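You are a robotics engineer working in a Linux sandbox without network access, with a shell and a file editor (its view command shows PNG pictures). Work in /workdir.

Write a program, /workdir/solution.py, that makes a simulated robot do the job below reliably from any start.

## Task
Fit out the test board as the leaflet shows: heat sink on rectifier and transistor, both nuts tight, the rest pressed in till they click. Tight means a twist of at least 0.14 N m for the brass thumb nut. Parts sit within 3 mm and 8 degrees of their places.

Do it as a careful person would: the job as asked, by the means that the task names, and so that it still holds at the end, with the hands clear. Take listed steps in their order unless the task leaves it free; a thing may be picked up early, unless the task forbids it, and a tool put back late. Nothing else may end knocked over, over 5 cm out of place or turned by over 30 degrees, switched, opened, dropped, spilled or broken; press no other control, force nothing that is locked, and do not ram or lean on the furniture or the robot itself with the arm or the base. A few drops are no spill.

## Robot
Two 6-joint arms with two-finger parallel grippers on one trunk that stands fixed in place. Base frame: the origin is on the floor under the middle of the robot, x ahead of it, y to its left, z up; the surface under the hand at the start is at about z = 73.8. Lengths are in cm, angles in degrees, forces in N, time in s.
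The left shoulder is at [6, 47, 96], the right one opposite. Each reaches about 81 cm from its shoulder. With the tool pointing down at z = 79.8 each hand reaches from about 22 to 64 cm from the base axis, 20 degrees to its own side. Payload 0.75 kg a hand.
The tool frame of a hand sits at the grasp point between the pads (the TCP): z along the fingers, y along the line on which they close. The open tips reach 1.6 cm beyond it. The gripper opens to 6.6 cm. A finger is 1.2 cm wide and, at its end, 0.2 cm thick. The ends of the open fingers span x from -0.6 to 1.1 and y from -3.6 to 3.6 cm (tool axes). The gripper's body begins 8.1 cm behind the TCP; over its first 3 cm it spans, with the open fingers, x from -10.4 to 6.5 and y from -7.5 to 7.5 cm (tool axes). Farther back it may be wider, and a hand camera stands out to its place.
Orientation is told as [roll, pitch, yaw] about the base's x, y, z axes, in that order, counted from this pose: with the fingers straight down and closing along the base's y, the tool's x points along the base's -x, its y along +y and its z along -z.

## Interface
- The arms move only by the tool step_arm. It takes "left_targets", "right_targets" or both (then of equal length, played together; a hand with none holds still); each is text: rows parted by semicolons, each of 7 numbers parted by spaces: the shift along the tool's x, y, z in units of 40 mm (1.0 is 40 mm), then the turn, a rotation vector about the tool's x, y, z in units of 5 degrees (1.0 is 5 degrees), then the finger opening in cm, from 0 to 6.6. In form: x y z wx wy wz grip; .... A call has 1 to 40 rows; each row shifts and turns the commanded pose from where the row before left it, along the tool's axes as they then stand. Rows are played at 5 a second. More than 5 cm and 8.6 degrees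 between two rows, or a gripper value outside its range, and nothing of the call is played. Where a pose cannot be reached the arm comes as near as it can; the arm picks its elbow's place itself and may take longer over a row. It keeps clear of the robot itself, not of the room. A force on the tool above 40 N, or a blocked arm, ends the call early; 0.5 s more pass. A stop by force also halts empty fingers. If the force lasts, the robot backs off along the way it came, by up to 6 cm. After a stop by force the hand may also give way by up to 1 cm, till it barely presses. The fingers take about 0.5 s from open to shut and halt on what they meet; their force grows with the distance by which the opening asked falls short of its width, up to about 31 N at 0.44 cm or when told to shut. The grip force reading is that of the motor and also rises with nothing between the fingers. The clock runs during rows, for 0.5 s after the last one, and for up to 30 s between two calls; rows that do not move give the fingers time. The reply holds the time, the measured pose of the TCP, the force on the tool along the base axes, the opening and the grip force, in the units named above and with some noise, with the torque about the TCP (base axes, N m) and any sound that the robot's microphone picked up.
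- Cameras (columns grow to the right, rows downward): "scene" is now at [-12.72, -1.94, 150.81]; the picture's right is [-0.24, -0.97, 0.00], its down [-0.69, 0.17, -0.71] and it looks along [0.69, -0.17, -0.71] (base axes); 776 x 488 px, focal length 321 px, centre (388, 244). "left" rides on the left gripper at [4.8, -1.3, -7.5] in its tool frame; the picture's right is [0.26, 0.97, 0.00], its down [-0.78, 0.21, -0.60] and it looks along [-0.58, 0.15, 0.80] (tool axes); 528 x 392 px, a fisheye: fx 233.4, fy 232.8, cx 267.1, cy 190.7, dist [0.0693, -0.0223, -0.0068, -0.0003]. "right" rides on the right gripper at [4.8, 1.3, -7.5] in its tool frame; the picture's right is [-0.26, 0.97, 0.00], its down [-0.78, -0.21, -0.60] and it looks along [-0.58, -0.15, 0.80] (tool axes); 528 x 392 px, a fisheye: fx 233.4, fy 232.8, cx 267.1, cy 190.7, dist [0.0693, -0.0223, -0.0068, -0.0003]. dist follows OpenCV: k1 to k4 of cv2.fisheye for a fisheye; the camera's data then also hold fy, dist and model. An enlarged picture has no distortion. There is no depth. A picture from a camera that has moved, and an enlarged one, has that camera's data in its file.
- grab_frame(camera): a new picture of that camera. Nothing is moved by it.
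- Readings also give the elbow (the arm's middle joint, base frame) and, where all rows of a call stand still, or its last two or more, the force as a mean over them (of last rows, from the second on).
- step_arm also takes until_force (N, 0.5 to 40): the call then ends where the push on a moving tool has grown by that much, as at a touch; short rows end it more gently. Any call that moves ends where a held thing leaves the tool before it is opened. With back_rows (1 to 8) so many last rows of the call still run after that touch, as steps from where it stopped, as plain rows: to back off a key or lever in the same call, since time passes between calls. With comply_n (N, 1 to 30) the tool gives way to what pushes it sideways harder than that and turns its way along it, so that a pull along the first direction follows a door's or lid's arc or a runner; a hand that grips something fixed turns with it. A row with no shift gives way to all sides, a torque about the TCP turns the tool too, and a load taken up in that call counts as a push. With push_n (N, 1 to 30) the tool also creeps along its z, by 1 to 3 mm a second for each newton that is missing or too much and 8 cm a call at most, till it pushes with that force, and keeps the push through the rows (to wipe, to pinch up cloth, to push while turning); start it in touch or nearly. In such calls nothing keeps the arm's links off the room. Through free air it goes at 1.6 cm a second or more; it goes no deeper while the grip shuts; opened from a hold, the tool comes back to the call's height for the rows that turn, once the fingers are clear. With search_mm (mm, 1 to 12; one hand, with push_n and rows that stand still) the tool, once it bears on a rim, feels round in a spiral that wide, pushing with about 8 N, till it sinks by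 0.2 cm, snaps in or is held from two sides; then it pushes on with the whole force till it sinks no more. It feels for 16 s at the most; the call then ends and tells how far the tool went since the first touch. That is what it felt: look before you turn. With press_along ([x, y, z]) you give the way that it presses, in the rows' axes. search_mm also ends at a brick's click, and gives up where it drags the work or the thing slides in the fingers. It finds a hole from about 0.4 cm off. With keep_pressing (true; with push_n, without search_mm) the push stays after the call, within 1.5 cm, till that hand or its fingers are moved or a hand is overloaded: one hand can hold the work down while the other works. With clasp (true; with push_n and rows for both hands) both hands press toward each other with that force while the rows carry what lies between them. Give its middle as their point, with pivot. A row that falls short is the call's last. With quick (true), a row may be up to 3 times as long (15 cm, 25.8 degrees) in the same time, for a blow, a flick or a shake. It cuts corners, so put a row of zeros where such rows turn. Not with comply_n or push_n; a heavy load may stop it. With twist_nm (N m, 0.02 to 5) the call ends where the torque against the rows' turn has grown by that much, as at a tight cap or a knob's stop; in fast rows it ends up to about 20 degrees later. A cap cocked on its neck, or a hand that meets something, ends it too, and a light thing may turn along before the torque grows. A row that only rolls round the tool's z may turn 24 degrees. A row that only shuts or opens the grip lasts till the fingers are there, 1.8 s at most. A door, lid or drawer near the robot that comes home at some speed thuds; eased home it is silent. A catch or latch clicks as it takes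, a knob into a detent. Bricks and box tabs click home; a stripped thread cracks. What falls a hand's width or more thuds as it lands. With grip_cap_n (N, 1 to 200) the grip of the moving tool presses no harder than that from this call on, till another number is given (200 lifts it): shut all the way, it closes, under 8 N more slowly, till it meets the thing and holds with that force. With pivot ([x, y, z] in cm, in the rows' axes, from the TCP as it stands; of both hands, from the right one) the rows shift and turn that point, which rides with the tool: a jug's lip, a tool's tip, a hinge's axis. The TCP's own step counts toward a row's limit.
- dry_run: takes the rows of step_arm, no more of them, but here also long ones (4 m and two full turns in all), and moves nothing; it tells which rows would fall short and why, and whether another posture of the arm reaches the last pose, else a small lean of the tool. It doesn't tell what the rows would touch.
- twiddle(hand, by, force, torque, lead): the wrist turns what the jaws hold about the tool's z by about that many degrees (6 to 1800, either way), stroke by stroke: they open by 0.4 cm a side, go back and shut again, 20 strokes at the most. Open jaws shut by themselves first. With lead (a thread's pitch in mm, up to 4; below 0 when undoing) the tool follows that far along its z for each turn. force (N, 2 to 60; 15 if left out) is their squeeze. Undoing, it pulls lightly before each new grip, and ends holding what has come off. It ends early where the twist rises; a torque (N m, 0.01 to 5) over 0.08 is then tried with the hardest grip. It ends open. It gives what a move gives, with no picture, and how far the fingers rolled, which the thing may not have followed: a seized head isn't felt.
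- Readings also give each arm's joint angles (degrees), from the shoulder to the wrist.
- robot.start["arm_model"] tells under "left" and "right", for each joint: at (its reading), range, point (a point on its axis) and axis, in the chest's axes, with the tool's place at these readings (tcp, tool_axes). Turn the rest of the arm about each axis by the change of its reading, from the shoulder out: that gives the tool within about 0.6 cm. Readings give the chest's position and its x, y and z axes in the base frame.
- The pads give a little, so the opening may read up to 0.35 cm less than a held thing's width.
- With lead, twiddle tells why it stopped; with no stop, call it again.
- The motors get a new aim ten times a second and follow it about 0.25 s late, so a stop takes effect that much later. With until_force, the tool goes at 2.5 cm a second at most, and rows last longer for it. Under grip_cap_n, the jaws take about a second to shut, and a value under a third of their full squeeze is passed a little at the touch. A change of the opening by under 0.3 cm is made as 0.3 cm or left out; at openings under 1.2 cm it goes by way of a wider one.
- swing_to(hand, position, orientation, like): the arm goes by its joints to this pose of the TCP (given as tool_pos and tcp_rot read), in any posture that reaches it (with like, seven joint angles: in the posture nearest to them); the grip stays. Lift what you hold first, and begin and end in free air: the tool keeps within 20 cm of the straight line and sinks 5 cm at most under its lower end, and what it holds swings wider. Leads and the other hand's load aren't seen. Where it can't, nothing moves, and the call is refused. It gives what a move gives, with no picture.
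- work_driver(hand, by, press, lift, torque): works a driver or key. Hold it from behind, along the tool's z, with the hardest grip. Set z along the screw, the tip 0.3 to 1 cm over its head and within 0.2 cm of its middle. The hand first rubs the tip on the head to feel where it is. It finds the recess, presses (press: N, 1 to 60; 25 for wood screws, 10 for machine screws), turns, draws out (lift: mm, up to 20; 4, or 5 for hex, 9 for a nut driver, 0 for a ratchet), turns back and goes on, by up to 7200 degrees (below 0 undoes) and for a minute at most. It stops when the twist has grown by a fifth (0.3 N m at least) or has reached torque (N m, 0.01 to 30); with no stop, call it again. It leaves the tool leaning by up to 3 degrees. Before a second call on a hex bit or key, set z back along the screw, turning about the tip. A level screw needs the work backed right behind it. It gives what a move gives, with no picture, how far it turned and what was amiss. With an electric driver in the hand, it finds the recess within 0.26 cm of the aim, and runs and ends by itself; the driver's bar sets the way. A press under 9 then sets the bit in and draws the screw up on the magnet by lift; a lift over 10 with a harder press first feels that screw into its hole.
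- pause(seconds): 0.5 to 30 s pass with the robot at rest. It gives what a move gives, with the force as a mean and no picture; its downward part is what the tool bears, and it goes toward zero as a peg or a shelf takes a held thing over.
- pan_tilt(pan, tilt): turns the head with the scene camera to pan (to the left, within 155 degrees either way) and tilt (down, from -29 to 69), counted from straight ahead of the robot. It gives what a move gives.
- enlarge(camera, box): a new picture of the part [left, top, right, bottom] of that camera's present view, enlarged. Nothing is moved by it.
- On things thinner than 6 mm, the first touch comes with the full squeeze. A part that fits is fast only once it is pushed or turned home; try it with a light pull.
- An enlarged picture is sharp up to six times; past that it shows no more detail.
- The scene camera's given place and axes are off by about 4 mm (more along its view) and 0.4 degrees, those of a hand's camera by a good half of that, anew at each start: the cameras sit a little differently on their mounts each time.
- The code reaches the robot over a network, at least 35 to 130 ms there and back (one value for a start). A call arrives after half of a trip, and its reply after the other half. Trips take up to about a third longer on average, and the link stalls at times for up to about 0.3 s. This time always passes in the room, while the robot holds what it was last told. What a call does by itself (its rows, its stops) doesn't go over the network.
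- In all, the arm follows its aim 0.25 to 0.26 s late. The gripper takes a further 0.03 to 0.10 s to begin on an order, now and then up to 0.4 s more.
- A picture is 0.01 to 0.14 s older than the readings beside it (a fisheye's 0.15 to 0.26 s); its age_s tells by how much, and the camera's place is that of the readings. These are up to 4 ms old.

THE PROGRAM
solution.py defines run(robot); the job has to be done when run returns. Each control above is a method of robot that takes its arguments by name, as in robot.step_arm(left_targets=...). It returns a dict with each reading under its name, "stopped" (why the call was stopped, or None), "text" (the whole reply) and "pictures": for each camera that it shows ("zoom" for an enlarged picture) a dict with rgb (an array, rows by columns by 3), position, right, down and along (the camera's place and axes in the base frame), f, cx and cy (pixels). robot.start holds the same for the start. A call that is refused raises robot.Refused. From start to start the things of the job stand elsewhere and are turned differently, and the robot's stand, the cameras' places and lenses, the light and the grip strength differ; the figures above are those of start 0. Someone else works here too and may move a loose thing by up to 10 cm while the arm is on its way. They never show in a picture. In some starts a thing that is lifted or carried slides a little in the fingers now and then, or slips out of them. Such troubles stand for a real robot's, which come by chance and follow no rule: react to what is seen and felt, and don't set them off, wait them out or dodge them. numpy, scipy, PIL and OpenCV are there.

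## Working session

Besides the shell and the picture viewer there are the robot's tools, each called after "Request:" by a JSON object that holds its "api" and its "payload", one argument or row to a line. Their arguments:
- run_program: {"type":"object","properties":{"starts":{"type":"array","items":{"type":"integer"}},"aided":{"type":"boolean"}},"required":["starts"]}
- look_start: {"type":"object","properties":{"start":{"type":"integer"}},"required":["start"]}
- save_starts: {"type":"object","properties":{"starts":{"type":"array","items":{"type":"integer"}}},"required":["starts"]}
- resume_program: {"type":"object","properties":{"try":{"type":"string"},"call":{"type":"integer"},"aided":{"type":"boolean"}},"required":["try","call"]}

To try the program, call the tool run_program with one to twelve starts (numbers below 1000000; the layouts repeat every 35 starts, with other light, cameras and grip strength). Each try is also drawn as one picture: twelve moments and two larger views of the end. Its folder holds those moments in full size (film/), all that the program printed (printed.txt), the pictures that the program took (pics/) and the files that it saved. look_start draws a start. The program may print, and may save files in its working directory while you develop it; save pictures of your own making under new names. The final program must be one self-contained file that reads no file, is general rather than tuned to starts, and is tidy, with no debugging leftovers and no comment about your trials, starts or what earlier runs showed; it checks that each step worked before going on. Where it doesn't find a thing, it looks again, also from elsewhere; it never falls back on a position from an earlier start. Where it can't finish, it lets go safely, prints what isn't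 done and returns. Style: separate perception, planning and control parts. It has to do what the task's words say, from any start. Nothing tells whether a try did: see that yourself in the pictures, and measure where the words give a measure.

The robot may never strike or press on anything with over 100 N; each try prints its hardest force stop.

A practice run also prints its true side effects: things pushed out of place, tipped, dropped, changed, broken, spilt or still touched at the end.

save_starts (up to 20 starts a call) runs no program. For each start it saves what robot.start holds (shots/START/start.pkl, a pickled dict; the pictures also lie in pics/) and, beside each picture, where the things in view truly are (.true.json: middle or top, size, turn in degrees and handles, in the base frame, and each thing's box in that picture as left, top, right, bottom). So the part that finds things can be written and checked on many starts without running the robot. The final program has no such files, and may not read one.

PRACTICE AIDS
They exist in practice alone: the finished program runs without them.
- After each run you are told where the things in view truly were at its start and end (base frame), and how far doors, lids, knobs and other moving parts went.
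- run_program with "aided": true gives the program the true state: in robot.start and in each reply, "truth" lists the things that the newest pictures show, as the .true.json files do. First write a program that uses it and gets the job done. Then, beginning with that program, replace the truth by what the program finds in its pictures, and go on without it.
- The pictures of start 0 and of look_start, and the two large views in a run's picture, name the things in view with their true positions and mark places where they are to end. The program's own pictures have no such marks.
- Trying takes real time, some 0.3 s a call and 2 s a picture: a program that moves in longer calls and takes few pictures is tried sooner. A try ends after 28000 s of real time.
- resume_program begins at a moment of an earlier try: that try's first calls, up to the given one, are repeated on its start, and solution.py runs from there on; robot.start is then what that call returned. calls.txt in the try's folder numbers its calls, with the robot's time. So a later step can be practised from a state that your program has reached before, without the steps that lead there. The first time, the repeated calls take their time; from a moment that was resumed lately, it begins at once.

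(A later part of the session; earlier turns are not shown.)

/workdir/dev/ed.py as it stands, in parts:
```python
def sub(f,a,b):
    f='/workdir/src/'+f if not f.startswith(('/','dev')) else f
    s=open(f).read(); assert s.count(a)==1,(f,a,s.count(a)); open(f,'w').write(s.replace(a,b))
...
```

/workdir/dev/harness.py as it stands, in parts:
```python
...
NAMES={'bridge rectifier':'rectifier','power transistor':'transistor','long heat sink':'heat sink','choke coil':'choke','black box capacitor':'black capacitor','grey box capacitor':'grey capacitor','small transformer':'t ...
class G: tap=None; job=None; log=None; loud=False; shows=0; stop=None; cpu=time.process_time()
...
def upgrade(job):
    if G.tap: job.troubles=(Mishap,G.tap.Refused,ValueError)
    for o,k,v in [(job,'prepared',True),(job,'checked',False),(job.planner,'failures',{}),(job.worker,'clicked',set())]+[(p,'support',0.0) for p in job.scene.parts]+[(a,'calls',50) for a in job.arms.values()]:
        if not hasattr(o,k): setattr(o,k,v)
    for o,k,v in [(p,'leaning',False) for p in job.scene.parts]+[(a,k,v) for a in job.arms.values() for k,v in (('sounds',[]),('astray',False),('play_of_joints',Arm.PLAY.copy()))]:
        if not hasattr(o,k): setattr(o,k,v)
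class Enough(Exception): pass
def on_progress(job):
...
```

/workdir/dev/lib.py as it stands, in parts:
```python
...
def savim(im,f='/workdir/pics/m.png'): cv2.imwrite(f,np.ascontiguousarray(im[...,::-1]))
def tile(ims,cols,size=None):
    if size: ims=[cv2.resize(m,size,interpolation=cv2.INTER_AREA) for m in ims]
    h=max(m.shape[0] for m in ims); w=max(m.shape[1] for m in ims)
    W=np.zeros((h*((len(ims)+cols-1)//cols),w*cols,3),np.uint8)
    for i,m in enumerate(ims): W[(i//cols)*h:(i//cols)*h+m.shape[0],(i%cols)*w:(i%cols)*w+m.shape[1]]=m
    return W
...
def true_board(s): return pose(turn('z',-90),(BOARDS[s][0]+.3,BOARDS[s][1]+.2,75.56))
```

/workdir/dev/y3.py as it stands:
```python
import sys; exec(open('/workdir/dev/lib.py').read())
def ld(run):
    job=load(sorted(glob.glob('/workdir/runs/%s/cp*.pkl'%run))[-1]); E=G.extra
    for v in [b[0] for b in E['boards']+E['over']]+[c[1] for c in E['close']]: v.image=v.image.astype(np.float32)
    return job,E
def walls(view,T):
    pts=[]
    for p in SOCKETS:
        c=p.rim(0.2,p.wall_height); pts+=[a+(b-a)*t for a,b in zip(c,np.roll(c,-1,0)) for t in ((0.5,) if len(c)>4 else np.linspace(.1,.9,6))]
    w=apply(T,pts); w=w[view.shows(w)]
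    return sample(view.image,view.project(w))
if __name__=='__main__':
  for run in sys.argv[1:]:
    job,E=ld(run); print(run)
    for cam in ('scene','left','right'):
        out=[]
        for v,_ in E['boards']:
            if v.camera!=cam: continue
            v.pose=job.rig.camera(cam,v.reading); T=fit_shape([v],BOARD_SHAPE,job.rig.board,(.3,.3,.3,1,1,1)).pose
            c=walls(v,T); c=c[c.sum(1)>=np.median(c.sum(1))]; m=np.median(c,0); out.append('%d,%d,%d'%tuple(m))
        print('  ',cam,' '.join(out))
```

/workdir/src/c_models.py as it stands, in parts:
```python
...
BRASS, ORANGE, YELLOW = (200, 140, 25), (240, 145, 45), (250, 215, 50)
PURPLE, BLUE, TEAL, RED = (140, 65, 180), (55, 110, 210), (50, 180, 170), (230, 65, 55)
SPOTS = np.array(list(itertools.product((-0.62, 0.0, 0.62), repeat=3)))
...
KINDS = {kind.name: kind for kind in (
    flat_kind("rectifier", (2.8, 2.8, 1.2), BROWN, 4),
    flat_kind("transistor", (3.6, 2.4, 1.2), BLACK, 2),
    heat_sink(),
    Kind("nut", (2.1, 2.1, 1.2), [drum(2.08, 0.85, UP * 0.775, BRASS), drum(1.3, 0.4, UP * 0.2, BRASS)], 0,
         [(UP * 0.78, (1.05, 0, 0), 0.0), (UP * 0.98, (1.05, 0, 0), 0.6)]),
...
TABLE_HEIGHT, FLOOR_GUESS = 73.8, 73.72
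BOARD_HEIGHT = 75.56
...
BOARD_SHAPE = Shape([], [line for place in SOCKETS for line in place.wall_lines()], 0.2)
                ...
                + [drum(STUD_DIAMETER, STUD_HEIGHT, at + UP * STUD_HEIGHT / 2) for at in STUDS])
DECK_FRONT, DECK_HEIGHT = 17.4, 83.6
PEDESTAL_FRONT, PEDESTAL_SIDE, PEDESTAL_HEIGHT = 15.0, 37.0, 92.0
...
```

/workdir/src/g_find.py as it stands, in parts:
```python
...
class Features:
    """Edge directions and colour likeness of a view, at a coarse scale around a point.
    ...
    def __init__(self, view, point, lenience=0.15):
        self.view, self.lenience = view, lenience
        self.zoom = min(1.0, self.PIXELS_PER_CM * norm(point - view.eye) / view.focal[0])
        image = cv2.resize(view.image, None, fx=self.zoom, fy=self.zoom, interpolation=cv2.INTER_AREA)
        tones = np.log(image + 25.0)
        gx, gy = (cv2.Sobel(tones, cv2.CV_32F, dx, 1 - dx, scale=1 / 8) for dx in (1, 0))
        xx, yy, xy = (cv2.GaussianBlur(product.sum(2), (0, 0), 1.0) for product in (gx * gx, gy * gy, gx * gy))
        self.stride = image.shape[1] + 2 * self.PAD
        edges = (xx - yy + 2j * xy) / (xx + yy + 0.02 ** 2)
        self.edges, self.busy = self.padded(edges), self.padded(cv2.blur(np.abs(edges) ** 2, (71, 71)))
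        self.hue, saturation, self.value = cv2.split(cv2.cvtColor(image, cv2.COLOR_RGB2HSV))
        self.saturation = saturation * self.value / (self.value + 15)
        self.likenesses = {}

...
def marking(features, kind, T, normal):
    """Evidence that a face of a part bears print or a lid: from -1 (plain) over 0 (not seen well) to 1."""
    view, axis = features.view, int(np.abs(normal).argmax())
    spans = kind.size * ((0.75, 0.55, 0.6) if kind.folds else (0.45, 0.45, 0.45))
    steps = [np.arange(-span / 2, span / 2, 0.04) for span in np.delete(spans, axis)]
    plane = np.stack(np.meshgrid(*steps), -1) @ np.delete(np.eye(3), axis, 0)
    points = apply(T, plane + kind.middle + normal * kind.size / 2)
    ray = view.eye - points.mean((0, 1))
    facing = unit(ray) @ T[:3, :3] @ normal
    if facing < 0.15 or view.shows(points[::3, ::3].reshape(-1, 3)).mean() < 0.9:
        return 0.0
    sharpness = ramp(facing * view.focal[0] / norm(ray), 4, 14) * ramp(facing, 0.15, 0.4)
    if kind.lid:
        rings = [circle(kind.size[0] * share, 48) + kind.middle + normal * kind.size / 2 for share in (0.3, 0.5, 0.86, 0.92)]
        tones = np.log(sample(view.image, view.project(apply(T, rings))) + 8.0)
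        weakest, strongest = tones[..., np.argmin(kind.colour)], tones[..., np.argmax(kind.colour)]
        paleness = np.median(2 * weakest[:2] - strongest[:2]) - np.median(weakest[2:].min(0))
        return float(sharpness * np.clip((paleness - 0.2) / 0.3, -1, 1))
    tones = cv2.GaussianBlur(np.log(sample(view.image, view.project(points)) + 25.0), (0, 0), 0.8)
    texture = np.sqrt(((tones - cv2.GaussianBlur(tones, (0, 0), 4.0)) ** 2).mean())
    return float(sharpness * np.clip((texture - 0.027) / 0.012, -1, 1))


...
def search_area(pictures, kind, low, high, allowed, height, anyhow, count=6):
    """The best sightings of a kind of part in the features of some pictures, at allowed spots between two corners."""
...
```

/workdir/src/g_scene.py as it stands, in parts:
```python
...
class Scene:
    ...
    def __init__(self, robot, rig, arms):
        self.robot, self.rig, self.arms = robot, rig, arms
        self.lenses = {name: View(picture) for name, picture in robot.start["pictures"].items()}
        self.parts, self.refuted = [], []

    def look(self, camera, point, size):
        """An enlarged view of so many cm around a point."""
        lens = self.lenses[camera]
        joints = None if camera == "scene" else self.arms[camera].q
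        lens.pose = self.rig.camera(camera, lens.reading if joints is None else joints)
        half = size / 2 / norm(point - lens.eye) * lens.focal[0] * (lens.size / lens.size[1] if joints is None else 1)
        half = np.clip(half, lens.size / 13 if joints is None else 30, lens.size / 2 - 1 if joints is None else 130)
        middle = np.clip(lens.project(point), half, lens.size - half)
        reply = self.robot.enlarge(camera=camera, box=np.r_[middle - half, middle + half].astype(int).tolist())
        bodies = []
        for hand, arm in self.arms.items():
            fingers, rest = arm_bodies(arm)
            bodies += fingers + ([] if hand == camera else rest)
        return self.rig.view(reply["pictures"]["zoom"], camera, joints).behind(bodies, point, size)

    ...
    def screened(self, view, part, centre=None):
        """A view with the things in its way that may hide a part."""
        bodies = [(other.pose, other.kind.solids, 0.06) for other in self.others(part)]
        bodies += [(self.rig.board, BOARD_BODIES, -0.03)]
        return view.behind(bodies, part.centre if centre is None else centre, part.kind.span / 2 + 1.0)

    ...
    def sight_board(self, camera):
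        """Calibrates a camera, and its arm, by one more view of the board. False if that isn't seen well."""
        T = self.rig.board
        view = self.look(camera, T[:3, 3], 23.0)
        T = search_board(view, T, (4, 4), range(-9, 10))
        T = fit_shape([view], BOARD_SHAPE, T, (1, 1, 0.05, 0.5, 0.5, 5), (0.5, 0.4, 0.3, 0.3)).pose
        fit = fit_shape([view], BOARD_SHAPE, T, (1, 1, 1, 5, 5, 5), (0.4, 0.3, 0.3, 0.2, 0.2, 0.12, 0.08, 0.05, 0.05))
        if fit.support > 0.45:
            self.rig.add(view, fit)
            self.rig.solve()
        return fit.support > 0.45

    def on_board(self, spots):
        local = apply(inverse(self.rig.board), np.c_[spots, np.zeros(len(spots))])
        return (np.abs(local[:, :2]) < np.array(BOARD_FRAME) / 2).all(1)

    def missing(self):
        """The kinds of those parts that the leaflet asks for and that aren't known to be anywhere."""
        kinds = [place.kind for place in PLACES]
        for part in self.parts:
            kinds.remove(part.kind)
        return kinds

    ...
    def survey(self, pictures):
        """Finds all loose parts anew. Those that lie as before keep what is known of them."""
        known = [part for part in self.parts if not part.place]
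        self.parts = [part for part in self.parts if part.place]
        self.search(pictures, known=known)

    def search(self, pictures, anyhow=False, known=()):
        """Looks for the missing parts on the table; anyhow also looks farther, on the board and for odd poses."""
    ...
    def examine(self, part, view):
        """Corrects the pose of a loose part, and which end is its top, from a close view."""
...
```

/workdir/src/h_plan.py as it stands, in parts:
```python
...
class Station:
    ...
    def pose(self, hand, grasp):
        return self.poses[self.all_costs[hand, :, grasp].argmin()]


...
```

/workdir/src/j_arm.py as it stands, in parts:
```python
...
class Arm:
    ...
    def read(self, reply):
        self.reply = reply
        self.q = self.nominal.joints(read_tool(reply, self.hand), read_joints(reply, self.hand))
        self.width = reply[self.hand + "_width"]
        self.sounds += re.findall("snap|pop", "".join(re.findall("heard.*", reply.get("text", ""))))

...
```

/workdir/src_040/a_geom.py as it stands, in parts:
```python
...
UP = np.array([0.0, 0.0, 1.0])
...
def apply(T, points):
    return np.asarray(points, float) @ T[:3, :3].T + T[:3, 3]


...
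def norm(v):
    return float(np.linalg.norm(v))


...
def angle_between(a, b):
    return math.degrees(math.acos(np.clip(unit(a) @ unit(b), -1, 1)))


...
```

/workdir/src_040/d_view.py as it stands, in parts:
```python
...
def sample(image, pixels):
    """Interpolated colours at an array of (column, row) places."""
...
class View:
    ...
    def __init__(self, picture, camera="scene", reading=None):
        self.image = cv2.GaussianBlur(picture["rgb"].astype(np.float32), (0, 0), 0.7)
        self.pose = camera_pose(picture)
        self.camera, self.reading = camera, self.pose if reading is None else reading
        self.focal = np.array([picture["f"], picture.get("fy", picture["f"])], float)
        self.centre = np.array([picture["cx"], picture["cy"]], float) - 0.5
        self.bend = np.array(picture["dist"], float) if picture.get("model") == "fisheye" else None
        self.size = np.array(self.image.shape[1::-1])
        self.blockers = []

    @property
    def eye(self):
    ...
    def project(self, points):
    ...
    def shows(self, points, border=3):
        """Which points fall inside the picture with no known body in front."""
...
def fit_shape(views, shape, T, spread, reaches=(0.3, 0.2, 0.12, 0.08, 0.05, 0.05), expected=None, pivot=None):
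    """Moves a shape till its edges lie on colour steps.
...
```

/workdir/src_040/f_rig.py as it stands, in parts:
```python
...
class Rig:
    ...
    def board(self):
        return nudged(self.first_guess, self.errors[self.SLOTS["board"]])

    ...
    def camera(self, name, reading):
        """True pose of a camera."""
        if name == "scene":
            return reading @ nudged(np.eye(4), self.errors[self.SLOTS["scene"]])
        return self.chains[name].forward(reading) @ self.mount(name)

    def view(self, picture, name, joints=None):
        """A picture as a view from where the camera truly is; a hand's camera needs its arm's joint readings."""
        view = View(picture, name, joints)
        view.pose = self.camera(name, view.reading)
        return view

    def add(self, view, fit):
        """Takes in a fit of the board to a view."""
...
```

```bash
cd /workdir; cat src/f_rig.py; cat dev/lib.py; cat dev/x2.py; cat dev/y4.py
```

```text
# =============================================================================================
# Perception: calibration of arms and cameras against the board
# =============================================================================================

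def read_joints(reply, hand):
    return np.delete(np.array(reply[hand + "_joint angles"], float), 2)


def read_tool(reply, hand):
    return tool_pose(reply[hand + "_tool_pos"], reply[hand + "_tcp_rot"])


class Rig:
    """The board's pose and the errors of joint zeros and camera mounts that explain all views of it."""

    SLOTS = {"board": slice(0, 6), "scene": slice(6, 12), "left": slice(12, 18), "right": slice(18, 24)}
    ZEROS = {"left": slice(24, 30), "right": slice(30, 36)}
    BASES = {"left": slice(36, 39), "right": slice(39, 42)}
    SPREAD = np.r_[5, 5, 0.02, 0.02, 0.02, 5, [0.3] * 3, [0.3] * 3, [0.13, 0.13, 0.13, 0.2, 0.2, 0.2] * 2,
                   [1.0, 0.6, 0.7, 3.0, 3.0, 3.0] * 2, [0.1] * 6]
    SLACK = np.array([0.04, 0.05, 0.06, 0.15, 0.15, 0.3])

    def __init__(self, start):
        chest = np.array(start["chest position"], float)
        self.nominal = {hand: Chain(start["arm_model"][hand], chest) for hand in HANDS}
        self.chains = {hand: Chain(start["arm_model"][hand], chest) for hand in HANDS}
        self.mounts = {hand: pose(read_tool(start, hand)[:3, :3].T @ camera_pose(start["pictures"][hand])[:3, :3],
                                  CAMERA_PLACES[hand]) for hand in HANDS}
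        self.errors = np.zeros(len(self.SPREAD))
        self.first_guess = None
        self.sightings = []

    @property
    def board(self):
        return nudged(self.first_guess, self.errors[self.SLOTS["board"]])

    def mount(self, hand):
        return nudged(self.mounts[hand], self.errors[self.SLOTS[hand]])

    def camera(self, name, reading):
        """True pose of a camera."""
        if name == "scene":
            return reading @ nudged(np.eye(4), self.errors[self.SLOTS["scene"]])
        return self.chains[name].forward(reading) @ self.mount(name)

    def view(self, picture, name, joints=None):
        """A picture as a view from where the camera truly is; a hand's camera needs its arm's joint readings."""
        view = View(picture, name, joints)
        view.pose = self.camera(name, view.reading)
        return view

    def add(self, view, fit):
        """Takes in a fit of the board to a view."""
        spread = np.linalg.inv(0.15 * fit.information + np.eye(6) * 1e-3)
        spread += np.diag([0.015, 0.015, 0.015, 0.06, 0.06, 0.04]) ** 2
        if view.camera != "scene":
            slack = self.chains[view.camera].jacobian(view.reading, fit.pose[:3, 3]) * self.SLACK
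            spread += slack @ slack.T
        whiten = np.linalg.inv(np.linalg.cholesky(spread))
        self.sightings.append((view.camera, view.reading, inverse(view.pose) @ fit.pose, whiten))

    def misfit(self, sighting):
        """Whitened disagreement of a sighting with the estimate, and its change with each error."""
        name, reading, relative, whiten = sighting
        camera = self.camera(name, reading)
        seen = camera @ relative
        slope = np.zeros((6, len(self.SPREAD)))
        slope[:, self.SLOTS["board"]] = -np.eye(6)
        axes = reading[:3, :3] if name == "scene" else self.chains[name].forward(reading)[:3, :3]
        swing = np.radians(np.cross(axes.T, seen[:3, 3] - camera[:3, 3])).T
        slope[:, self.SLOTS[name]] = np.block([[axes, swing], [np.zeros((3, 3)), axes]])
        if name != "scene":
            slope[:, self.ZEROS[name]] = self.chains[name].jacobian(reading, seen[:3, 3])
            slope[:3, self.BASES[name]] = np.eye(3)
        return whiten @ difference(seen, self.board), whiten @ slope

    def solve(self, rounds=4):
        """Updates the estimate; sightings that disagree with the rest count for little."""
        for count in range(rounds):
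            normal, pull = np.diag(self.SPREAD ** -2.0), -self.errors / self.SPREAD ** 2
            for miss, slope in map(self.misfit, self.sightings):
                trust = 1.0 if count == 0 and len(self.sightings) < 12 else 1 / (1 + miss @ miss / 30)
                normal += trust * slope.T @ slope
                pull -= trust * slope.T @ miss
            self.errors += np.linalg.solve(normal, pull)
            self.correct_chains()

    def correct_chains(self):
        for hand, chain in self.chains.items():
            chain.zeros = self.errors[self.ZEROS[hand]]
            chain.shoulder = self.nominal[hand].shoulder + self.errors[self.BASES[hand]]


def rectified(view, T, size, scale):
    """What a view shows of the plane z = 0 of a frame, around its origin, and where it shows it."""
    xs, ys = np.meshgrid(*[(np.arange(round(length * scale)) - round(length * scale) / 2) / scale for length in size])
    points = apply(T, np.stack([xs, ys, np.zeros_like(xs)], -1))
    shown = view.shows(points[::4, ::4].reshape(-1, 3)).reshape(points[::4, ::4].shape[:2])
    return sample(view.image, view.project(points)), cv2.resize(shown.astype(np.float32), xs.shape[::-1])


def search_board(view, T, leeway, angles):
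    """Slides and turns the pattern of white socket walls on green to where it best matches a view."""
    scale, size = 8, np.array([24.0, 20.0])
    image, shown = rectified(view, shifted(T, UP * 0.5), size + 2 * np.asarray(leeway), scale)
    red, green, blue = np.ascontiguousarray(image.transpose(2, 0, 1))
    thin = np.clip(cv2.morphologyEx(red, cv2.MORPH_TOPHAT, np.ones((7, 7))) / 100, 0, 1)
    walls = thin * shown * cv2.dilate(((green > 1.3 * red) & (green > 1.1 * blue)).astype(np.uint8), np.ones((7, 7)))
    walls = cv2.GaussianBlur(walls, (0, 0), 1.5) - cv2.GaussianBlur(walls, (0, 0), 6)
    best = None
    for angle in angles:
        pattern = np.zeros((size[::-1] * scale).astype(int), np.float32)
        for place in SOCKETS:
            corners = (place.rim(0.17, 0.0) @ turn("z", angle).T)[:, :2] + size / 2
            cv2.polylines(pattern, [np.int32(corners * scale * 16)], True, 1, 2, cv2.LINE_8, 4)
        _, score, _, at = cv2.minMaxLoc(cv2.matchTemplate(walls, pattern, cv2.TM_CCORR))
        if best is None or score > best[0]:
            best = score, angle, np.array(at) / scale - leeway
    return T @ pose(turn("z", best[1]), (*best[2], 0.0))
import glob,os,pickle,json,time
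for _f in sorted(glob.glob("/workdir/src/*.py"))+["/workdir/dev/harness.py"]:
    exec(compile(open(_f).read(),_f,'exec'))
np.set_printoptions(suppress=True,linewidth=200)
def draw(view,items,sc=2,crop=None):
    im=cv2.resize(np.clip(view.image,0,255).astype(np.uint8),None,fx=sc,fy=sc,interpolation=cv2.INTER_CUBIC)
    for shape,T,col in items:
        i,p,a,o=shape.seen_from(apply(inverse(T),view.eye))
        w=apply(T,p); w=w[view.shows(w)] if len(w) else w
        for u,v in (view.project(w)+0.5)*sc-0.5: cv2.circle(im,(int(u*16),int(v*16)),12,col,-1,cv2.LINE_AA,4)
    return im
def savim(im,f='/workdir/pics/m.png'): cv2.imwrite(f,np.ascontiguousarray(im[...,::-1]))
def tile(ims,cols,size=None):
    if size: ims=[cv2.resize(m,size,interpolation=cv2.INTER_AREA) for m in ims]
    h=max(m.shape[0] for m in ims); w=max(m.shape[1] for m in ims)
    W=np.zeros((h*((len(ims)+cols-1)//cols),w*cols,3),np.uint8)
    for i,m in enumerate(ims): W[(i//cols)*h:(i//cols)*h+m.shape[0],(i%cols)*w:(i%cols)*w+m.shape[1]]=m
    return W
def Q(r,h): return np.delete(np.array(r[h+'_joint angles'],float),2)
NAMES={'bridge rectifier':'rectifier','power transistor':'transistor','long heat sink':'heat sink','choke coil':'choke','black box capacitor':'black capacitor','grey box capacitor':'grey capacitor','small transformer':'transformer','yellow box capacitor':'yellow capacitor','plug-in relay':'relay','blue can capacitor':'blue can','purple can capacitor':'purple can','fuse carrier':'fuse carrier','control card':'control card','round buzzer':'buzzer','brass thumb nut':'nut'}
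def true_pose(x,sign=1):
    k=KINDS[NAMES[x['name']]]; R=turn('z',x['yaw'])@turn('x',sign*x['tilt'])
    return k,pose(R,np.array(x['centre'])-R@k.middle)
def loadrig(s):
    rig=Rig(pickle.load(open(f'/workdir/shots/{s}/start.pkl','rb'))); rig.errors,rig.first_guess=pickle.load(open(f'/workdir/dev/rig{s}.pkl','rb'))
    rig.errors=np.r_[rig.errors,np.zeros(42-len(rig.errors))]; rig.correct_chains()
    return rig
STARTS=[0,1,2,3,7,8,10,11,14,16]
def loadrun(d,cp='cal2'):
    c=pickle.load(open(f'/workdir/runs/{d}/{cp}.pkl','rb')); rig=Rig(c['start']); rig.errors,rig.first_guess,rig.sightings=c['rig']
    rig.errors=np.r_[rig.errors,np.zeros(42-len(rig.errors))]; rig.correct_chains()
    return rig,c
def mkview(rig,rec):
    tag,h,pic,q,w,now=rec; v=rig.view(pic,h,q)
    if h!='scene':
        T=rig.chains[h].forward(v.reading); v.blockers=[(T@pose(None,[0,k*w/2,0]),FINGERS[k],.12) for k in (1,-1)]
    return v
def loadviews(d): return pickle.load(open(f'/workdir/runs/{d}/views.pkl','rb'))
def plot(X,Y,title='',size=(700,260),lim=None):
    X=np.array(X,float); Y=np.array(Y,float).reshape(len(X),-1); im=np.full((size[1],size[0],3),255,np.uint8)
    lo,hi=lim or (np.nanmin(Y),np.nanmax(Y))
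    px=lambda x:(x-X.min())/(np.ptp(X)+1e-9)*(size[0]-50)+45; py=lambda y:size[1]-20-(np.clip(y,lo,hi)-lo)/(hi-lo)*(size[1]-35)
    for y in np.linspace(lo,hi,5): cv2.line(im,(45,int(py(y))),(size[0],int(py(y))),(210,210,210)); cv2.putText(im,'%.2f'%y,(0,int(py(y))+4),0,.4,(0,0,0))
    for x in np.linspace(X.min(),X.max(),9)[:-1]: cv2.putText(im,'%.0f'%x,(int(px(x)),size[1]-4),0,.4,(0,0,0))
    for y,c in zip(Y.T,[(220,0,0),(0,160,0),(0,0,230),(200,150,0),(160,0,200),(0,170,170)]):
        p=np.int32(np.c_[px(X),py(y)]); cv2.polylines(im,[p],False,c,1,cv2.LINE_AA)
        for u in p: cv2.circle(im,tuple(map(int,u)),2,c,-1)
    cv2.putText(im,title,(50,12),0,.45,(0,0,0)); return im
import functools
@functools.lru_cache(4)
def runinfo(run):
    d='/workdir/runs/'+run
    calls=[int(l.split()[0]) for l in open(d+'/calls.txt') if 'enlarge' in l]
    pics=sorted(glob.glob(d+'/pics/*_zoom.png'),key=lambda f:int(f.split('/')[-1].split('_')[0]))
    cp=sorted(glob.glob(d+'/cp*.pkl'),key=lambda f:int(f.split('cp')[-1][:-4]))
    return dict(zip(calls[-len(pics):],pics)),load(cp[-1]),armlog(run)
def view_at(run,n):
    pics,job,log=runinfo(run); f=pics[max(k for k in pics if k<=n)]; p=json.load(open(f[:-4]+'.json')); p['rgb']=cv2.imread(f)[...,::-1]
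    if p['position'][2]>140: return job.rig.view(p,'scene')
    qs={h:[r['q'] for r in log if r['hand']==h and r['n']<=n][-1] for h in HANDS}
    h=min(HANDS,key=lambda h:norm(job.rig.camera(h,qs[h])[:3,3]-p['position'])); v=job.rig.view(p,h,qs[h]); v.tool=job.rig.chains[h].forward(qs[h])
    return v
BOARDS=dict(enumerate([(53,5),(53,0),(58,0),(53,10),(53,5),(43,0),(53,5),(43,15),(58,-5),(58,5),(43,-5),(48,10),(48,0),(48,0),(43,0),(58,0),(48,15),(48,10),(48,15),(43,10)]))
def true_board(s): return pose(turn('z',-90),(BOARDS[s][0]+.3,BOARDS[s][1]+.2,75.56))
def run(robot):
    job=begin(robot); sc=job.scene; keep=[]; now={}
    look=Scene.look
    def look2(s,camera,point,size):
        v=look(s,camera,point,size); keep.append((v,point))
        for x in G.tap.now: now[(x['name'],tuple(np.round(x['centre'])))]=x
        return v
    Scene.look=look2
    Job.survey=lambda s:None
    job.prepare(); boards=list(keep); keep.clear()
    job.worker.clear_view(); sc.overview(); over=list(keep); keep.clear()
    truths=[x for x in now.values() if x['name'] in NAMES]
    sc.parts=[]
    for x in truths:
        k=KINDS[NAMES[x['name']]]; R=turn('z',x['yaw'])@turn('x',x['tilt']); sc.parts.append(Part(k,pose(R,np.array(x['centre'])-R@k.middle)))
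    close=[]
    for p,x in sorted(zip(sc.parts,truths),key=lambda e:e[0].centre[1]):
        try: close.append((x,job.worker.close_look(p.centre,p.kind.span)))
        except Mishap as e: print(e)
    job.worker.clear_view()
    checkpoint(job,dict(boards=boards,over=over,truths=truths,close=close))
import sys; __name__='x'; exec(open('/workdir/dev/y3.py').read())
def wall_sides(view,T):
    out=[]
    for p in SOCKETS:
        c=p.rim(WALL-.02,p.wall_height*0.55)
        for a,b in zip(c,np.roll(c,-1,0)):
            n=T[:3,:3]@unit(np.cross(b-a,UP)); w=apply(T,[a+(b-a)*t for t in ((0.5,) if len(c)>4 else np.linspace(.1,.9,6))])
            if n@unit(view.eye-w[0])>0.3: out+=list(w[view.shows(w)])
    return sample(view.image,view.project(np.array(out))) if out else np.zeros((0,3))
def chroma(c):
    c=c[(c.max(1)<245)&(c.min(1)>40)]
    return np.median(np.log(c/c[:,1:2]),0)[[0,2]] if len(c)>5 else np.array([np.nan]*2)
rows=[]
for run in sys.argv[1:]:
    job,E=ld(run); B=job.rig.board
    for cam in ('scene','left','right'):
        tops,sides=[],[]
        for v,_ in E['boards']:
            if v.camera!=cam: continue
            v.pose=job.rig.camera(cam,v.reading); T=fit_shape([v],BOARD_SHAPE,B,(.3,.3,.3,1,1,1)).pose
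            tops.append(walls(v,T)); sides.append(wall_sides(v,T))
        views=[(x,v) for x,v in E['close'] if v.camera==cam] if cam!='scene' else [(x,max((v for v,_ in E['over']),key=lambda v:sum(v.shows(np.array(x['centre']),b)[0] for b in (5,25,50)))) for x in E['truths']]
        mat=[]; cols=[]
        for x,v in views:
            c=np.array(x['centre']); k=KINDS[NAMES[x['name']]]
            if abs(c[1]-B[1,3])<22 and c[0]<B[0,3]-5: mat.append(sample(v.image,v.project(c*(1,1,0)+UP*73.8+circle(k.span+2,12))))
            p=c+grid(.3,.15,v.pose[:3,:2].T); cols.append((k.name,np.median(sample(v.image,v.project(p)),0)))
        r=dict(run=run,cam=cam,top=chroma(np.vstack(tops)),side=chroma(np.vstack(sides)),mat=chroma(np.vstack(mat)) if mat else np.array([np.nan]*2),cols=cols); rows.append(r)
        print(run[9:],cam,'top',r['top'],'side',r['side'],'mat',r['mat'],'%d'%np.median(np.vstack(mat)) if mat else '')
pickle.dump(rows,open('/tmp/cols.pkl','wb'))
```

```bash
cd /workdir; cp -r src src_042; cat > /tmp/e.py <<'E'
exec(open('/workdir/dev/ed.py').read())
sub('c_models.py','PURPLE, BLUE, TEAL, RED = (140, 65, 180), (55, 110, 210), (50, 180, 170), (230, 65, 55)','PURPLE, BLUE, TEAL, RED = (136, 65, 180), (55, 110, 210), (50, 180, 178), (230, 65, 55)')
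sub('c_models.py','DECK_FRONT, DECK_HEIGHT = 17.4, 83.6','''MAT_SPOTS = np.array([(x, y, TABLE_HEIGHT - BOARD_HEIGHT) for x in np.arange(-18, 18.1, 0.5) for y in np.arange(-15, -1, 0.5)
                      if abs(x) > 13 and y > -9 or abs(x) < 15 and y < -11])
DECK_FRONT, DECK_HEIGHT = 18.6, 85.2''')
sub('g_scene.py','''        self.parts, self.refuted = [], []
''','''        self.greys = {name: np.zeros((0, 3)) for name in self.lenses}
        self.parts, self.refuted = [], []

    def cast(self, camera):
        """How much too strongly a camera shows red, green and blue."""
        greys = self.greys[camera]
        return np.clip(np.median(greys / greys.mean(1)[:, None], 0), 0.78, 1.28) if len(greys) > 60 else np.ones(3)

    def learn_cast(self, view, board):
        """Keeps the tones in which a view shows the grey mat around the board."""
        spots = apply(board, MAT_SPOTS)
        tones = sample(view.image, view.project(spots[view.shows(spots)])) * self.cast(view.camera)
        self.greys[view.camera] = np.vstack([self.greys[view.camera], tones[(tones.min(1) > 30) & (tones.max(1) < 245)]])
''')
sub('g_scene.py','''        reply = self.robot.enlarge(camera=camera, box=np.r_[middle - half, middle + half].astype(int).tolist())
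''','''        reply = self.robot.enlarge(camera=camera, box=np.r_[middle - half, middle + half].astype(int).tolist())
        picture = dict(reply["pictures"]["zoom"], rgb=reply["pictures"]["zoom"]["rgb"] / self.cast(camera))
''')
sub('g_scene.py','self.rig.view(reply["pictures"]["zoom"], camera, joints)','self.rig.view(picture, camera, joints)')
sub('g_scene.py','''            self.rig.add(view, fit)
''','''            self.learn_cast(view, fit.pose)
            self.rig.add(view, fit)
''')
sub('dev/harness.py','''    if G.tap: job.troubles''','''    if not hasattr(job.scene,'greys'): job.scene.greys={n:np.zeros((0,3)) for n in job.scene.lenses}
    if G.tap: job.troubles''')
E
python3 /tmp/e.py
cat > dev/z1.py <<'E'
import sys; __name__='x'; exec(open('/workdir/dev/y3.py').read())
os.chdir('/tmp')
def prep(run,balance=True):
    job,E=ld(run); upgrade(job); sc=job.scene
    if balance:
        for v,_ in E['boards']:
            v.pose=job.rig.camera(v.camera,v.reading); T=fit_shape([v],BOARD_SHAPE,job.rig.board,(.3,.3,.3,1,1,1)).pose
            v.image=v.image/sc.cast(v.camera).astype(np.float32); sc.learn_cast(v,T)
        for v in [b[0] for b in E['over']]+[c[1] for c in E['close']]: v.image=v.image/sc.cast(v.camera).astype(np.float32)
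    return job,E
if sys.argv[0].endswith('z1.py'):
  out=[]
  def note(*a,**k): out.append(' '.join(map(str,a)))
  for run in sys.argv[2:]:
    job,E=prep(run,int(sys.argv[1])); sc=job.scene; sc.parts=[]; t=time.time()
    print(run[9:],*[(c,len(sc.greys[c]),sc.cast(c)) for c in sc.greys])
    pics=[Features(v,p) for v,p in E['over']]; out.clear()
    sc.survey(pics); m1=[k.name for k in sc.missing()]
    if m1: sc.search(pics,anyhow=True)
    wrong=[(p.kind.name,p.centre) for p in sc.parts if not any(NAMES[x['name']]==p.kind.name and norm(p.centre-x['centre'])<1 for x in E['truths'])]
    print('   first missing',m1,'then',[k.name for k in sc.missing()],'wrong',wrong,'truths',len(E['truths']),'low',sorted((float(o.split()[-2]),o.split()[1]) for o in out)[:3],'%.0fs'%(time.time()-t))
E
ls runs | grep ^043; R=$(ls runs | grep ^043); (OMP_NUM_THREADS=1 python3 dev/z1.py 1 $(echo $R | cut -d' ' -f1-6) > /tmp/a.txt 2>&1 &  OMP_NUM_THREADS=1 python3 dev/z1.py 1 $(echo $R | cut -d' ' -f7-12) > /tmp/b.txt 2>&1; wait); cat /tmp/a.txt /tmp/b.txt
```

```text
043_start18
043_start352
043_start353
043_start355
043_start357
043_start360
043_start363
043_start364
043_start365
043_start366
043_start367
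043_start369
18 ('scene', 391, array([1.17, 1.00, 0.83])) ('right', 1178, array([1.07, 1.03, 0.89])) ('left', 848, array([1.11, 1.01, 0.88]))
   first missing ['yellow capacitor'] then [] wrong [('nut', array([43.25, 29.51, 74.32])), ('nut', array([40.84, 35.12, 74.32]))] truths 17 low [(0.29, 'yellow'), (0.5, 'rectifier'), (0.54, 'choke')] 9s
352 ('scene', 619, array([1.08, 1.03, 0.89])) ('right', 1153, array([1.08, 1.03, 0.88])) ('left', 1110, array([1.01, 1.03, 0.95]))
   first missing [] then [] wrong [('buzzer', array([ 57.66, -33.51,  74.46])), ('fuse carrier', array([ 45.19, -37.91,  74.31])), ('nut', array([ 46.12, -13.97,  74.31])), ('relay', array([ 63.10, -18.49,  74.73])), ('heat sink', array([44.38,  1.60, 74.77])), ('blue can', array([ 52.50, -46.45,  74.51])), ('choke', array([ 48.01, -29.66,  74.59])), ('control card', array([ 49.61, -22.36,  74.09]))] truths 17 low [(0.41, 'control'), (0.5, 'choke'), (0.51, 'blue')] 10s
353 ('scene', 395, array([1.02, 1.01, 0.97])) ('right', 873, array([1.04, 1.01, 0.95])) ('left', 886, array([1.04, 1.00, 0.96]))
   first missing [] then [] wrong [('nut', array([40.04, 23.93, 74.32])), ('nut', array([46.59, 27.37, 74.32]))] truths 16 low [(0.47, 'control'), (0.48, 'choke'), (0.57, 'purple')] 8s
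355 ('scene', 375, array([0.98, 1.01, 1.01])) ('right', 1223, array([1.00, 1.02, 0.99])) ('left', 1506, array([1.00, 1.01, 0.98]))
   first missing [] then [] wrong [('nut', array([39.82, 19.89, 74.32])), ('nut', array([29.19,  9.63, 74.32]))] truths 16 low [(0.47, 'heat'), (0.49, 'blue'), (0.49, 'transformer')] 9s
357 ('scene', 368, array([1.10, 1.02, 0.89])) ('right', 1331, array([1.11, 1.01, 0.88])) ('left', 1157, array([1.04, 1.01, 0.95]))
   first missing [] then [] wrong [('nut', array([29.59, 27.83, 74.31])), ('nut', array([39.22, 33.85, 74.31]))] truths 16 low [(0.46, 'heat'), (0.52, 'control'), (0.53, 'choke')] 8s
360 ('scene', 394, array([1.02, 1.02, 0.97])) ('right', 1286, array([0.99, 1.03, 0.98])) ('left', 1190, array([0.98, 1.02, 1.00]))
   first missing [] then [] wrong [('nut', array([24.58, -1.51, 74.33])), ('nut', array([ 36.09, -26.60,  74.33]))] truths 16 low [(0.49, 'rectifier'), (0.55, 'control'), (0.56, 'relay')] 11s
363 ('scene', 414, array([1.07, 1.00, 0.93])) ('right', 1147, array([1.02, 1.02, 0.96])) ('left', 1351, array([0.93, 1.02, 1.05]))
   first missing [] then [] wrong [('nut', array([29.89, -0.46, 74.31])), ('nut', array([35.34, 11.79, 74.31]))] truths 16 low [(0.49, 'control'), (0.51, 'blue'), (0.51, 'relay')] 10s
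364 ('scene', 337, array([1.09, 1.02, 0.88])) ('right', 1319, array([1.10, 1.02, 0.88])) ('left', 1445, array([1.05, 1.02, 0.93]))
   first missing [] then [] wrong [('nut', array([29.97,  4.08, 74.33])), ('nut', array([29.78,  8.78, 74.33]))] truths 17 low [(0.5, 'heat'), (0.53, 'fuse'), (0.54, 'control')] 9s
365 ('scene', 369, array([0.99, 1.02, 0.98])) ('right', 1129, array([1.07, 1.03, 0.90])) ('left', 929, array([1.03, 1.02, 0.94]))
   first missing ['black capacitor', 'purple can'] then [] wrong [('nut', array([51.52, 19.54, 74.31])), ('nut', array([47.93, 28.77, 74.33]))] truths 16 low [(0.4, 'black'), (0.48, 'control'), (0.52, 'heat')] 12s
366 ('scene', 376, array([1.07, 1.02, 0.92])) ('right', 1001, array([1.03, 1.04, 0.93])) ('left', 881, array([1.05, 1.02, 0.93]))
   first missing [] then [] wrong [('nut', array([28.76, 33.80, 74.31])), ('nut', array([40.77, 38.63, 74.31]))] truths 16 low [(0.41, 'control'), (0.42, 'choke'), (0.51, 'transformer')] 8s
367 ('scene', 366, array([0.99, 1.00, 1.01])) ('right', 1487, array([1.02, 1.01, 0.97])) ('left', 1025, array([1.00, 1.01, 0.99]))
   first missing [] then [] wrong [('nut', array([43.17, -9.79, 74.30])), ('nut', array([39.49, 23.67, 74.31]))] truths 16 low [(0.49, 'buzzer'), (0.52, 'control'), (0.52, 'purple')] 7s
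369 ('scene', 327, array([1.03, 1.02, 0.95])) ('right', 1543, array([0.97, 1.03, 1.00])) ('left', 1071, array([0.99, 1.02, 0.99]))
   first missing [] then [] wrong [('nut', array([33.84, 25.16, 74.31])), ('nut', array([29.11, 29.75, 74.32]))] truths 17 low [(0.32, 'relay'), (0.47, 'control'), (0.52, 'buzzer')] 8s
```

```bash
cd /workdir; cat > dev/z2.py <<'E'
import sys; exec(open('/workdir/dev/z1.py').read())
ims=[]
for a in sys.argv[1:]:
    run,name=a.split(':'); job,E=prep('043_start'+run)
    if name=='all': print([(x['name'],x['centre']) for x in E['truths']]); continue
    for x in E['truths']:
        if NAMES[x['name']].startswith(name):
            c=np.array(x['centre']); v=max((v for v,_ in E['over']),key=lambda v:sum(v.shows(c,b)[0] for b in (5,25,50)))
            u=v.project(c); print(a,c,x['yaw'],x['tilt'],u,v.size)
            im=cv2.getRectSubPix(np.clip(v.image,0,255).astype(np.uint8),(140,140),tuple(map(float,u))); ims.append(cv2.resize(im,(280,280),interpolation=cv2.INTER_CUBIC))
savim(tile(ims,5))
E
OMP_NUM_THREADS=1 python3 dev/z2.py 352:all 18:yellow 365:black 365:purple 369:relay
```

```text
[('bridge rectifier', [53.3, -15.2, 74.4]), ('power transistor', [56.1, 18.7, 74.4]), ('long heat sink', [43.4, 1.7, 75.0]), ('choke coil', [46.9, -29.6, 74.7]), ('black box capacitor', [45.0, -9.3, 74.6]), ('black box capacitor', [50.1, 19.1, 74.6]), ('grey box capacitor', [39.4, -20.2, 74.9]), ('small transformer', [55.8, -40.9, 74.8]), ('yellow box capacitor', [47.7, 12.7, 74.4]), ('plug-in relay', [62.1, -18.6, 74.8]), ('blue can capacitor', [44.8, 19.9, 74.6]), ('blue can capacitor', [51.5, -46.6, 74.3]), ('purple can capacitor', [44.9, 25.1, 74.4]), ('fuse carrier', [44.0, -37.8, 74.4]), ('control card', [48.6, -22.4, 74.2]), ('brass thumb nut', [40.2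, 21.2, 74.4]), ('round buzzer', [56.5, -33.5, 74.5])]
18:yellow [33.60  1.90 74.40] 71.0 90 [416.82 277.65] [776 488]
365:black [44.50 -9.10 74.60] 21.0 90 [337.92 253.21] [776 488]
365:black [57.40 13.70 74.60] 14.0 90 [442.73 259.09] [776 488]
365:purple [41.00 21.40 74.40] -168.0 90 [276.51 322.93] [776 488]
369:relay [ 40.60 -27.80  74.80] -101.0 0 [358.34 295.95] [776 488]
```

View /workdir/pics/m.png

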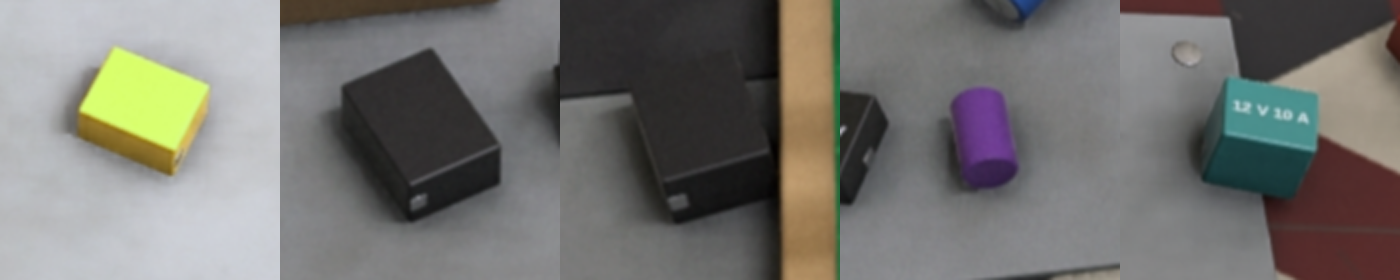

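```bash
cd /workdir; cat > /tmp/e.py <<'E'
exec(open('/workdir/dev/ed.py').read())
sub('g_scene.py',' * self.cast(view.camera)\n','\n')
sub('g_scene.py','''        picture = dict(reply["pictures"]["zoom"], rgb=reply["pictures"]["zoom"]["rgb"] / self.cast(camera))
''','''        view = self.rig.view(reply["pictures"]["zoom"], camera, joints)
        view.cast = self.cast(camera)
''')
sub('g_scene.py','self.rig.view(picture, camera, joints).behind','view.behind')
sub('d_view.py','''        self.blockers = []

''','''        self.blockers, self.cast = [], np.ones(3)

    def balanced(self, tones):
        """Tones without the camera's colour cast; what is clipped stays so."""
        return np.stack([np.interp(tones[..., i], (0, 200, 255), (0, min(200 / cast, 250), 255))
                         for i, cast in enumerate(self.cast)], -1).astype(np.float32)

''')
sub('g_find.py','cv2.cvtColor(image, cv2.COLOR_RGB2HSV))','cv2.cvtColor(view.balanced(image), cv2.COLOR_RGB2HSV))')
sub('g_find.py','np.log(sample(view.image, view.project(apply(T, rings))) + 8.0)','np.log(view.balanced(sample(view.image, view.project(apply(T, rings)))) + 8.0)')
sub('dev/harness.py','''class Enough(Exception): pass''','''View.cast=np.ones(3)
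class Enough(Exception): pass''')
sub('dev/z1.py',"v.image=v.image/sc.cast(v.camera).astype(np.float32); sc.learn_cast(v,T)","sc.learn_cast(v,T)")
sub('dev/z1.py',"v.image=v.image/sc.cast(v.camera).astype(np.float32)","v.cast=sc.cast(v.camera)")
sub('dev/z1.py',"for p in sc.parts if not any(","for p in sc.parts if p.kind.name!='nut' and not any(")
sub('dev/z1.py',"norm(p.centre-x['centre'])<1 ","norm(p.centre-x['centre']-job.rig.board[:3,3]+true_board(int(run[9:])%35)[:3,3])<.7 ")
sub('dev/z1.py',"*[(c,len(sc.greys[c]),sc.cast(c)) for c in sc.greys]","job.rig.board[:3,3]-true_board(int(run[9:])%35)[:3,3],end=''")
E
python3 /tmp/e.py;  R=$(ls runs | grep ^043); (OMP_NUM_THREADS=1 python3 dev/z1.py 1 $(echo $R | cut -d' ' -f1-6) > /tmp/a.txt 2>&1 &  OMP_NUM_THREADS=1 python3 dev/z1.py 1 $(echo $R | cut -d' ' -f7-12) > /tmp/b.txt 2>&1; wait); cat /tmp/a.txt /tmp/b.txt
```

```text
18 [ 0.78 -0.01  0.00]   first missing [] then [] wrong [] truths 17 low [(0.5, 'rectifier'), (0.54, 'control'), (0.57, 'choke')] 9s
352 [ 0.75  0.09 -0.00]   first missing [] then [] wrong [] truths 17 low [(0.41, 'control'), (0.5, 'choke'), (0.51, 'blue')] 11s
353 [-0.04  0.07 -0.00]   first missing [] then [] wrong [] truths 16 low [(0.47, 'control'), (0.48, 'choke'), (0.56, 'purple')] 10s
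355 [ 0.20 -0.10  0.00]   first missing [] then [] wrong [] truths 16 low [(0.47, 'heat'), (0.49, 'transformer'), (0.5, 'blue')] 12s
357 [-0.37 -0.25 -0.01]   first missing [] then [] wrong [] truths 16 low [(0.46, 'heat'), (0.52, 'control'), (0.54, 'choke')] 11s
360 [ 0.14 -0.38  0.00]   first missing [] then [] wrong [('black capacitor', array([ 26.47, -46.21,  74.46])), ('blue can', array([ 41.56, -51.27,  74.51]))] truths 16 low [(0.49, 'rectifier'), (0.55, 'control'), (0.56, 'relay')] 13s
363 [ 0.21 -0.19 -0.00]   first missing [] then [] wrong [] truths 16 low [(0.49, 'control'), (0.51, 'blue'), (0.51, 'relay')] 10s
364 [ 0.17 -0.18  0.01]   first missing [] then [] wrong [] truths 17 low [(0.5, 'heat'), (0.53, 'fuse'), (0.54, 'control')] 10s
365 [ 0.10 -0.07  0.00]   first missing ['black capacitor', 'purple can'] then [] wrong [] truths 16 low [(0.4, 'black'), (0.48, 'control'), (0.51, 'heat')] 15s
366 [ 0.01  0.06 -0.00]   first missing [] then [] wrong [] truths 16 low [(0.41, 'control'), (0.43, 'choke'), (0.5, 'transformer')] 11s
367 [ 0.06  0.05 -0.00]   first missing [] then [] wrong [] truths 16 low [(0.49, 'buzzer'), (0.52, 'control'), (0.52, 'purple')] 10s
369 [ 0.15 -0.05  0.00]   first missing [] then [] wrong [] truths 17 low [(0.32, 'relay'), (0.47, 'control'), (0.52, 'buzzer')] 10s
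```

```bash
cd /workdir; cat > dev/z3.py <<'E'
import sys; exec(open('/workdir/dev/z1.py').read())
for a in sys.argv[1:]:
    run,name=a.split(':'); job,E=prep('043_start'+run); sc=job.scene
    pics=[Features(v,p) for v,p in E['over']]; k=[k for k in KINDS.values() if k.name.startswith(name)][0]
    low, high = sc.rig.board[:2, 3] + sc.AREA
    for anyhow in (False,True):
        S=search_area(pics,k,low,high,lambda s:~sc.on_board(s),FLOOR_GUESS,anyhow)
        print(a,anyhow,[(s.centre,round(s.merit,2),round(s.support,2),round(s.sureness,1),round(s.pose[2,2],1)) for s in S])
E
OMP_NUM_THREADS=1 python3 dev/z3.py 365:purple 365:black 369:relay
```

```text
365:purple False [(array([40.72, 21.22, 74.77]), np.float64(0.27), np.float64(0.66), 1.0, np.float64(-1.0))]
365:purple True [(array([40.72, 21.22, 74.77]), np.float64(0.27), np.float64(0.66), 1.0, np.float64(-1.0))]
365:black False [(array([44.75, -9.14, 74.48]), np.float64(0.74), np.float64(0.96), 0.1, np.float64(-0.0)), (array([41.28, 25.59, 74.51]), np.float64(0.25), np.float64(0.67), 0.7, np.float64(0.1)), (array([57.03, 13.69, 74.52]), np.float64(0.24), np.float64(0.53), 1.0, np.float64(0.0)), (array([43.10,  4.11, 75.00]), np.float64(0.28), np.float64(0.78), 1.0, np.float64(1.0)), (array([59.05, 13.28, 74.52]), np.float64(0.18), np.float64(0.54), 0.0, np.float64(-0.0)), (array([ 61.41, -31.47,  74.52]), np.float64(0.08), np.float64(0.39), 1.0, np.float64(0.0))]
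365:black True [(array([44.75, -9.14, 74.48]), np.float64(0.74), np.float64(0.96), 0.1, np.float64(-0.0)), (array([41.28, 25.59, 74.51]), np.float64(0.25), np.float64(0.67), 0.7, np.float64(0.1)), (array([57.03, 13.69, 74.52]), np.float64(0.24), np.float64(0.53), 1.0, np.float64(0.0)), (array([43.10,  4.11, 75.00]), np.float64(0.28), np.float64(0.78), 1.0, np.float64(1.0)), (array([59.05, 13.28, 74.52]), np.float64(0.18), np.float64(0.54), 0.0, np.float64(-0.0)), (array([ 45.58, -46.75,  75.53]), np.float64(0.1), np.float64(0.33), 0.0, np.float64(0.0))]
369:relay False [(array([ 40.87, -27.91,  74.56]), np.float64(0.32), np.float64(0.96), 1.0, np.float64(-0.1))]
369:relay True [(array([ 40.87, -27.91,  74.56]), np.float64(0.32), np.float64(0.96), 1.0, np.float64(-0.1))]
```

```bash
cd /workdir; cat > dev/z4.py <<'E'
import sys; exec(open('/workdir/dev/z1.py').read())
out=[]
def note(*a,**k): out.append(' '.join(map(str,a)))
for run in sys.argv[1:]:
    job,E=prep(run); sc=job.scene; sc.parts=[]; t=time.time()
    pics=[Features(v,p) for v,p in E['over']]
    sc.survey(pics)
    if sc.missing(): sc.search(pics,anyhow=True)
    off=job.rig.board[:3,3]-true_board(int(run[9:])%35)[:3,3]; n=0; ms=[]
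    for x,v in E['close']:
        c=np.array(x['centre'])+off; P=[p for p in sc.parts if p.kind.name==NAMES[x['name']] and norm(p.centre-c)<2]
        if not P: print(run[9:],'no part',x['name'],c); continue
        p=P[0]; out.clear()
        try: sc.examine(p,v)
        except Mishap as e: print(run[9:],e,out[0]); continue
        tilt=angle_between(p.pose[:3,2],UP); ms.append(float(out[0].split('merit ')[1][:4]))
        if abs(tilt-x['tilt'])>15 or norm(p.centre-c)>0.7 or not p.well_known: print(run[9:],x['name'],'tilt %.0f/%d'%(tilt,x['tilt']),p.centre-c,'sure %.1f sup %.2f'%(p.sureness,p.support),out[0][-75:])
    print(run[9:],len(ms),'merits',np.sort(ms)[:4],'%.0fs'%(time.time()-t))
E
R=$(ls runs | grep ^043); (OMP_NUM_THREADS=1 python3 dev/z4.py $(echo $R | cut -d' ' -f1-6) > /tmp/a.txt 2>&1 &  OMP_NUM_THREADS=1 python3 dev/z4.py $(echo $R | cut -d' ' -f7-12) > /tmp/b.txt 2>&1; wait); cat /tmp/a.txt /tmp/b.txt
```

```text
Traceback (most recent call last):
  File "/workdir/dev/z4.py", line 14, in <module>
    try: sc.examine(p,v)
         ~~~~~~~~~~^^^^^
  File "/workdir/dev/harness.py", line 114, in _examine
    dump('exam',part,view,[(p.kind,p.pose,p.place) for p in s.others(part)],s.rig.board); return _exa(s,part,view)
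                                                                                                 ~~~~^^^^^^^^^^^^^
  File "/workdir/src/g_scene.py", line 181, in examine
    note("  flat", "%.2f" % flat.support, "tilt %.1f" % norm(difference(laid_flat(kind, T), kind.levelled(T))[3:]), part.leaning, truth(part), quiet=1)  #DEV
                                                                                                                                  ~~~~~^^^^^^
  File "/workdir/dev/harness.py", line 35, in truth
    l=[x for x in G.tap.now if NAMES.get(x['name'])==part.kind.name]
                  ^^^^^^^^^
AttributeError: 'NoneType' object has no attribute 'now'
Traceback (most recent call last):
  File "/workdir/dev/z4.py", line 14, in <module>
    try: sc.examine(p,v)
         ~~~~~~~~~~^^^^^
  File "/workdir/dev/harness.py", line 114, in _examine
    dump('exam',part,view,[(p.kind,p.pose,p.place) for p in s.others(part)],s.rig.board); return _exa(s,part,view)
                                                                                                 ~~~~^^^^^^^^^^^^^
  File "/workdir/src/g_scene.py", line 181, in examine
    note("  flat", "%.2f" % flat.support, "tilt %.1f" % norm(difference(laid_flat(kind, T), kind.levelled(T))[3:]), part.leaning, truth(part), quiet=1)  #DEV
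                                                                                                                                  ~~~~~^^^^^^
  File "/workdir/dev/harness.py", line 35, in truth
    l=[x for x in G.tap.now if NAMES.get(x['name'])==part.kind.name]
                  ^^^^^^^^^
AttributeError: 'NoneType' object has no attribute 'now'
```

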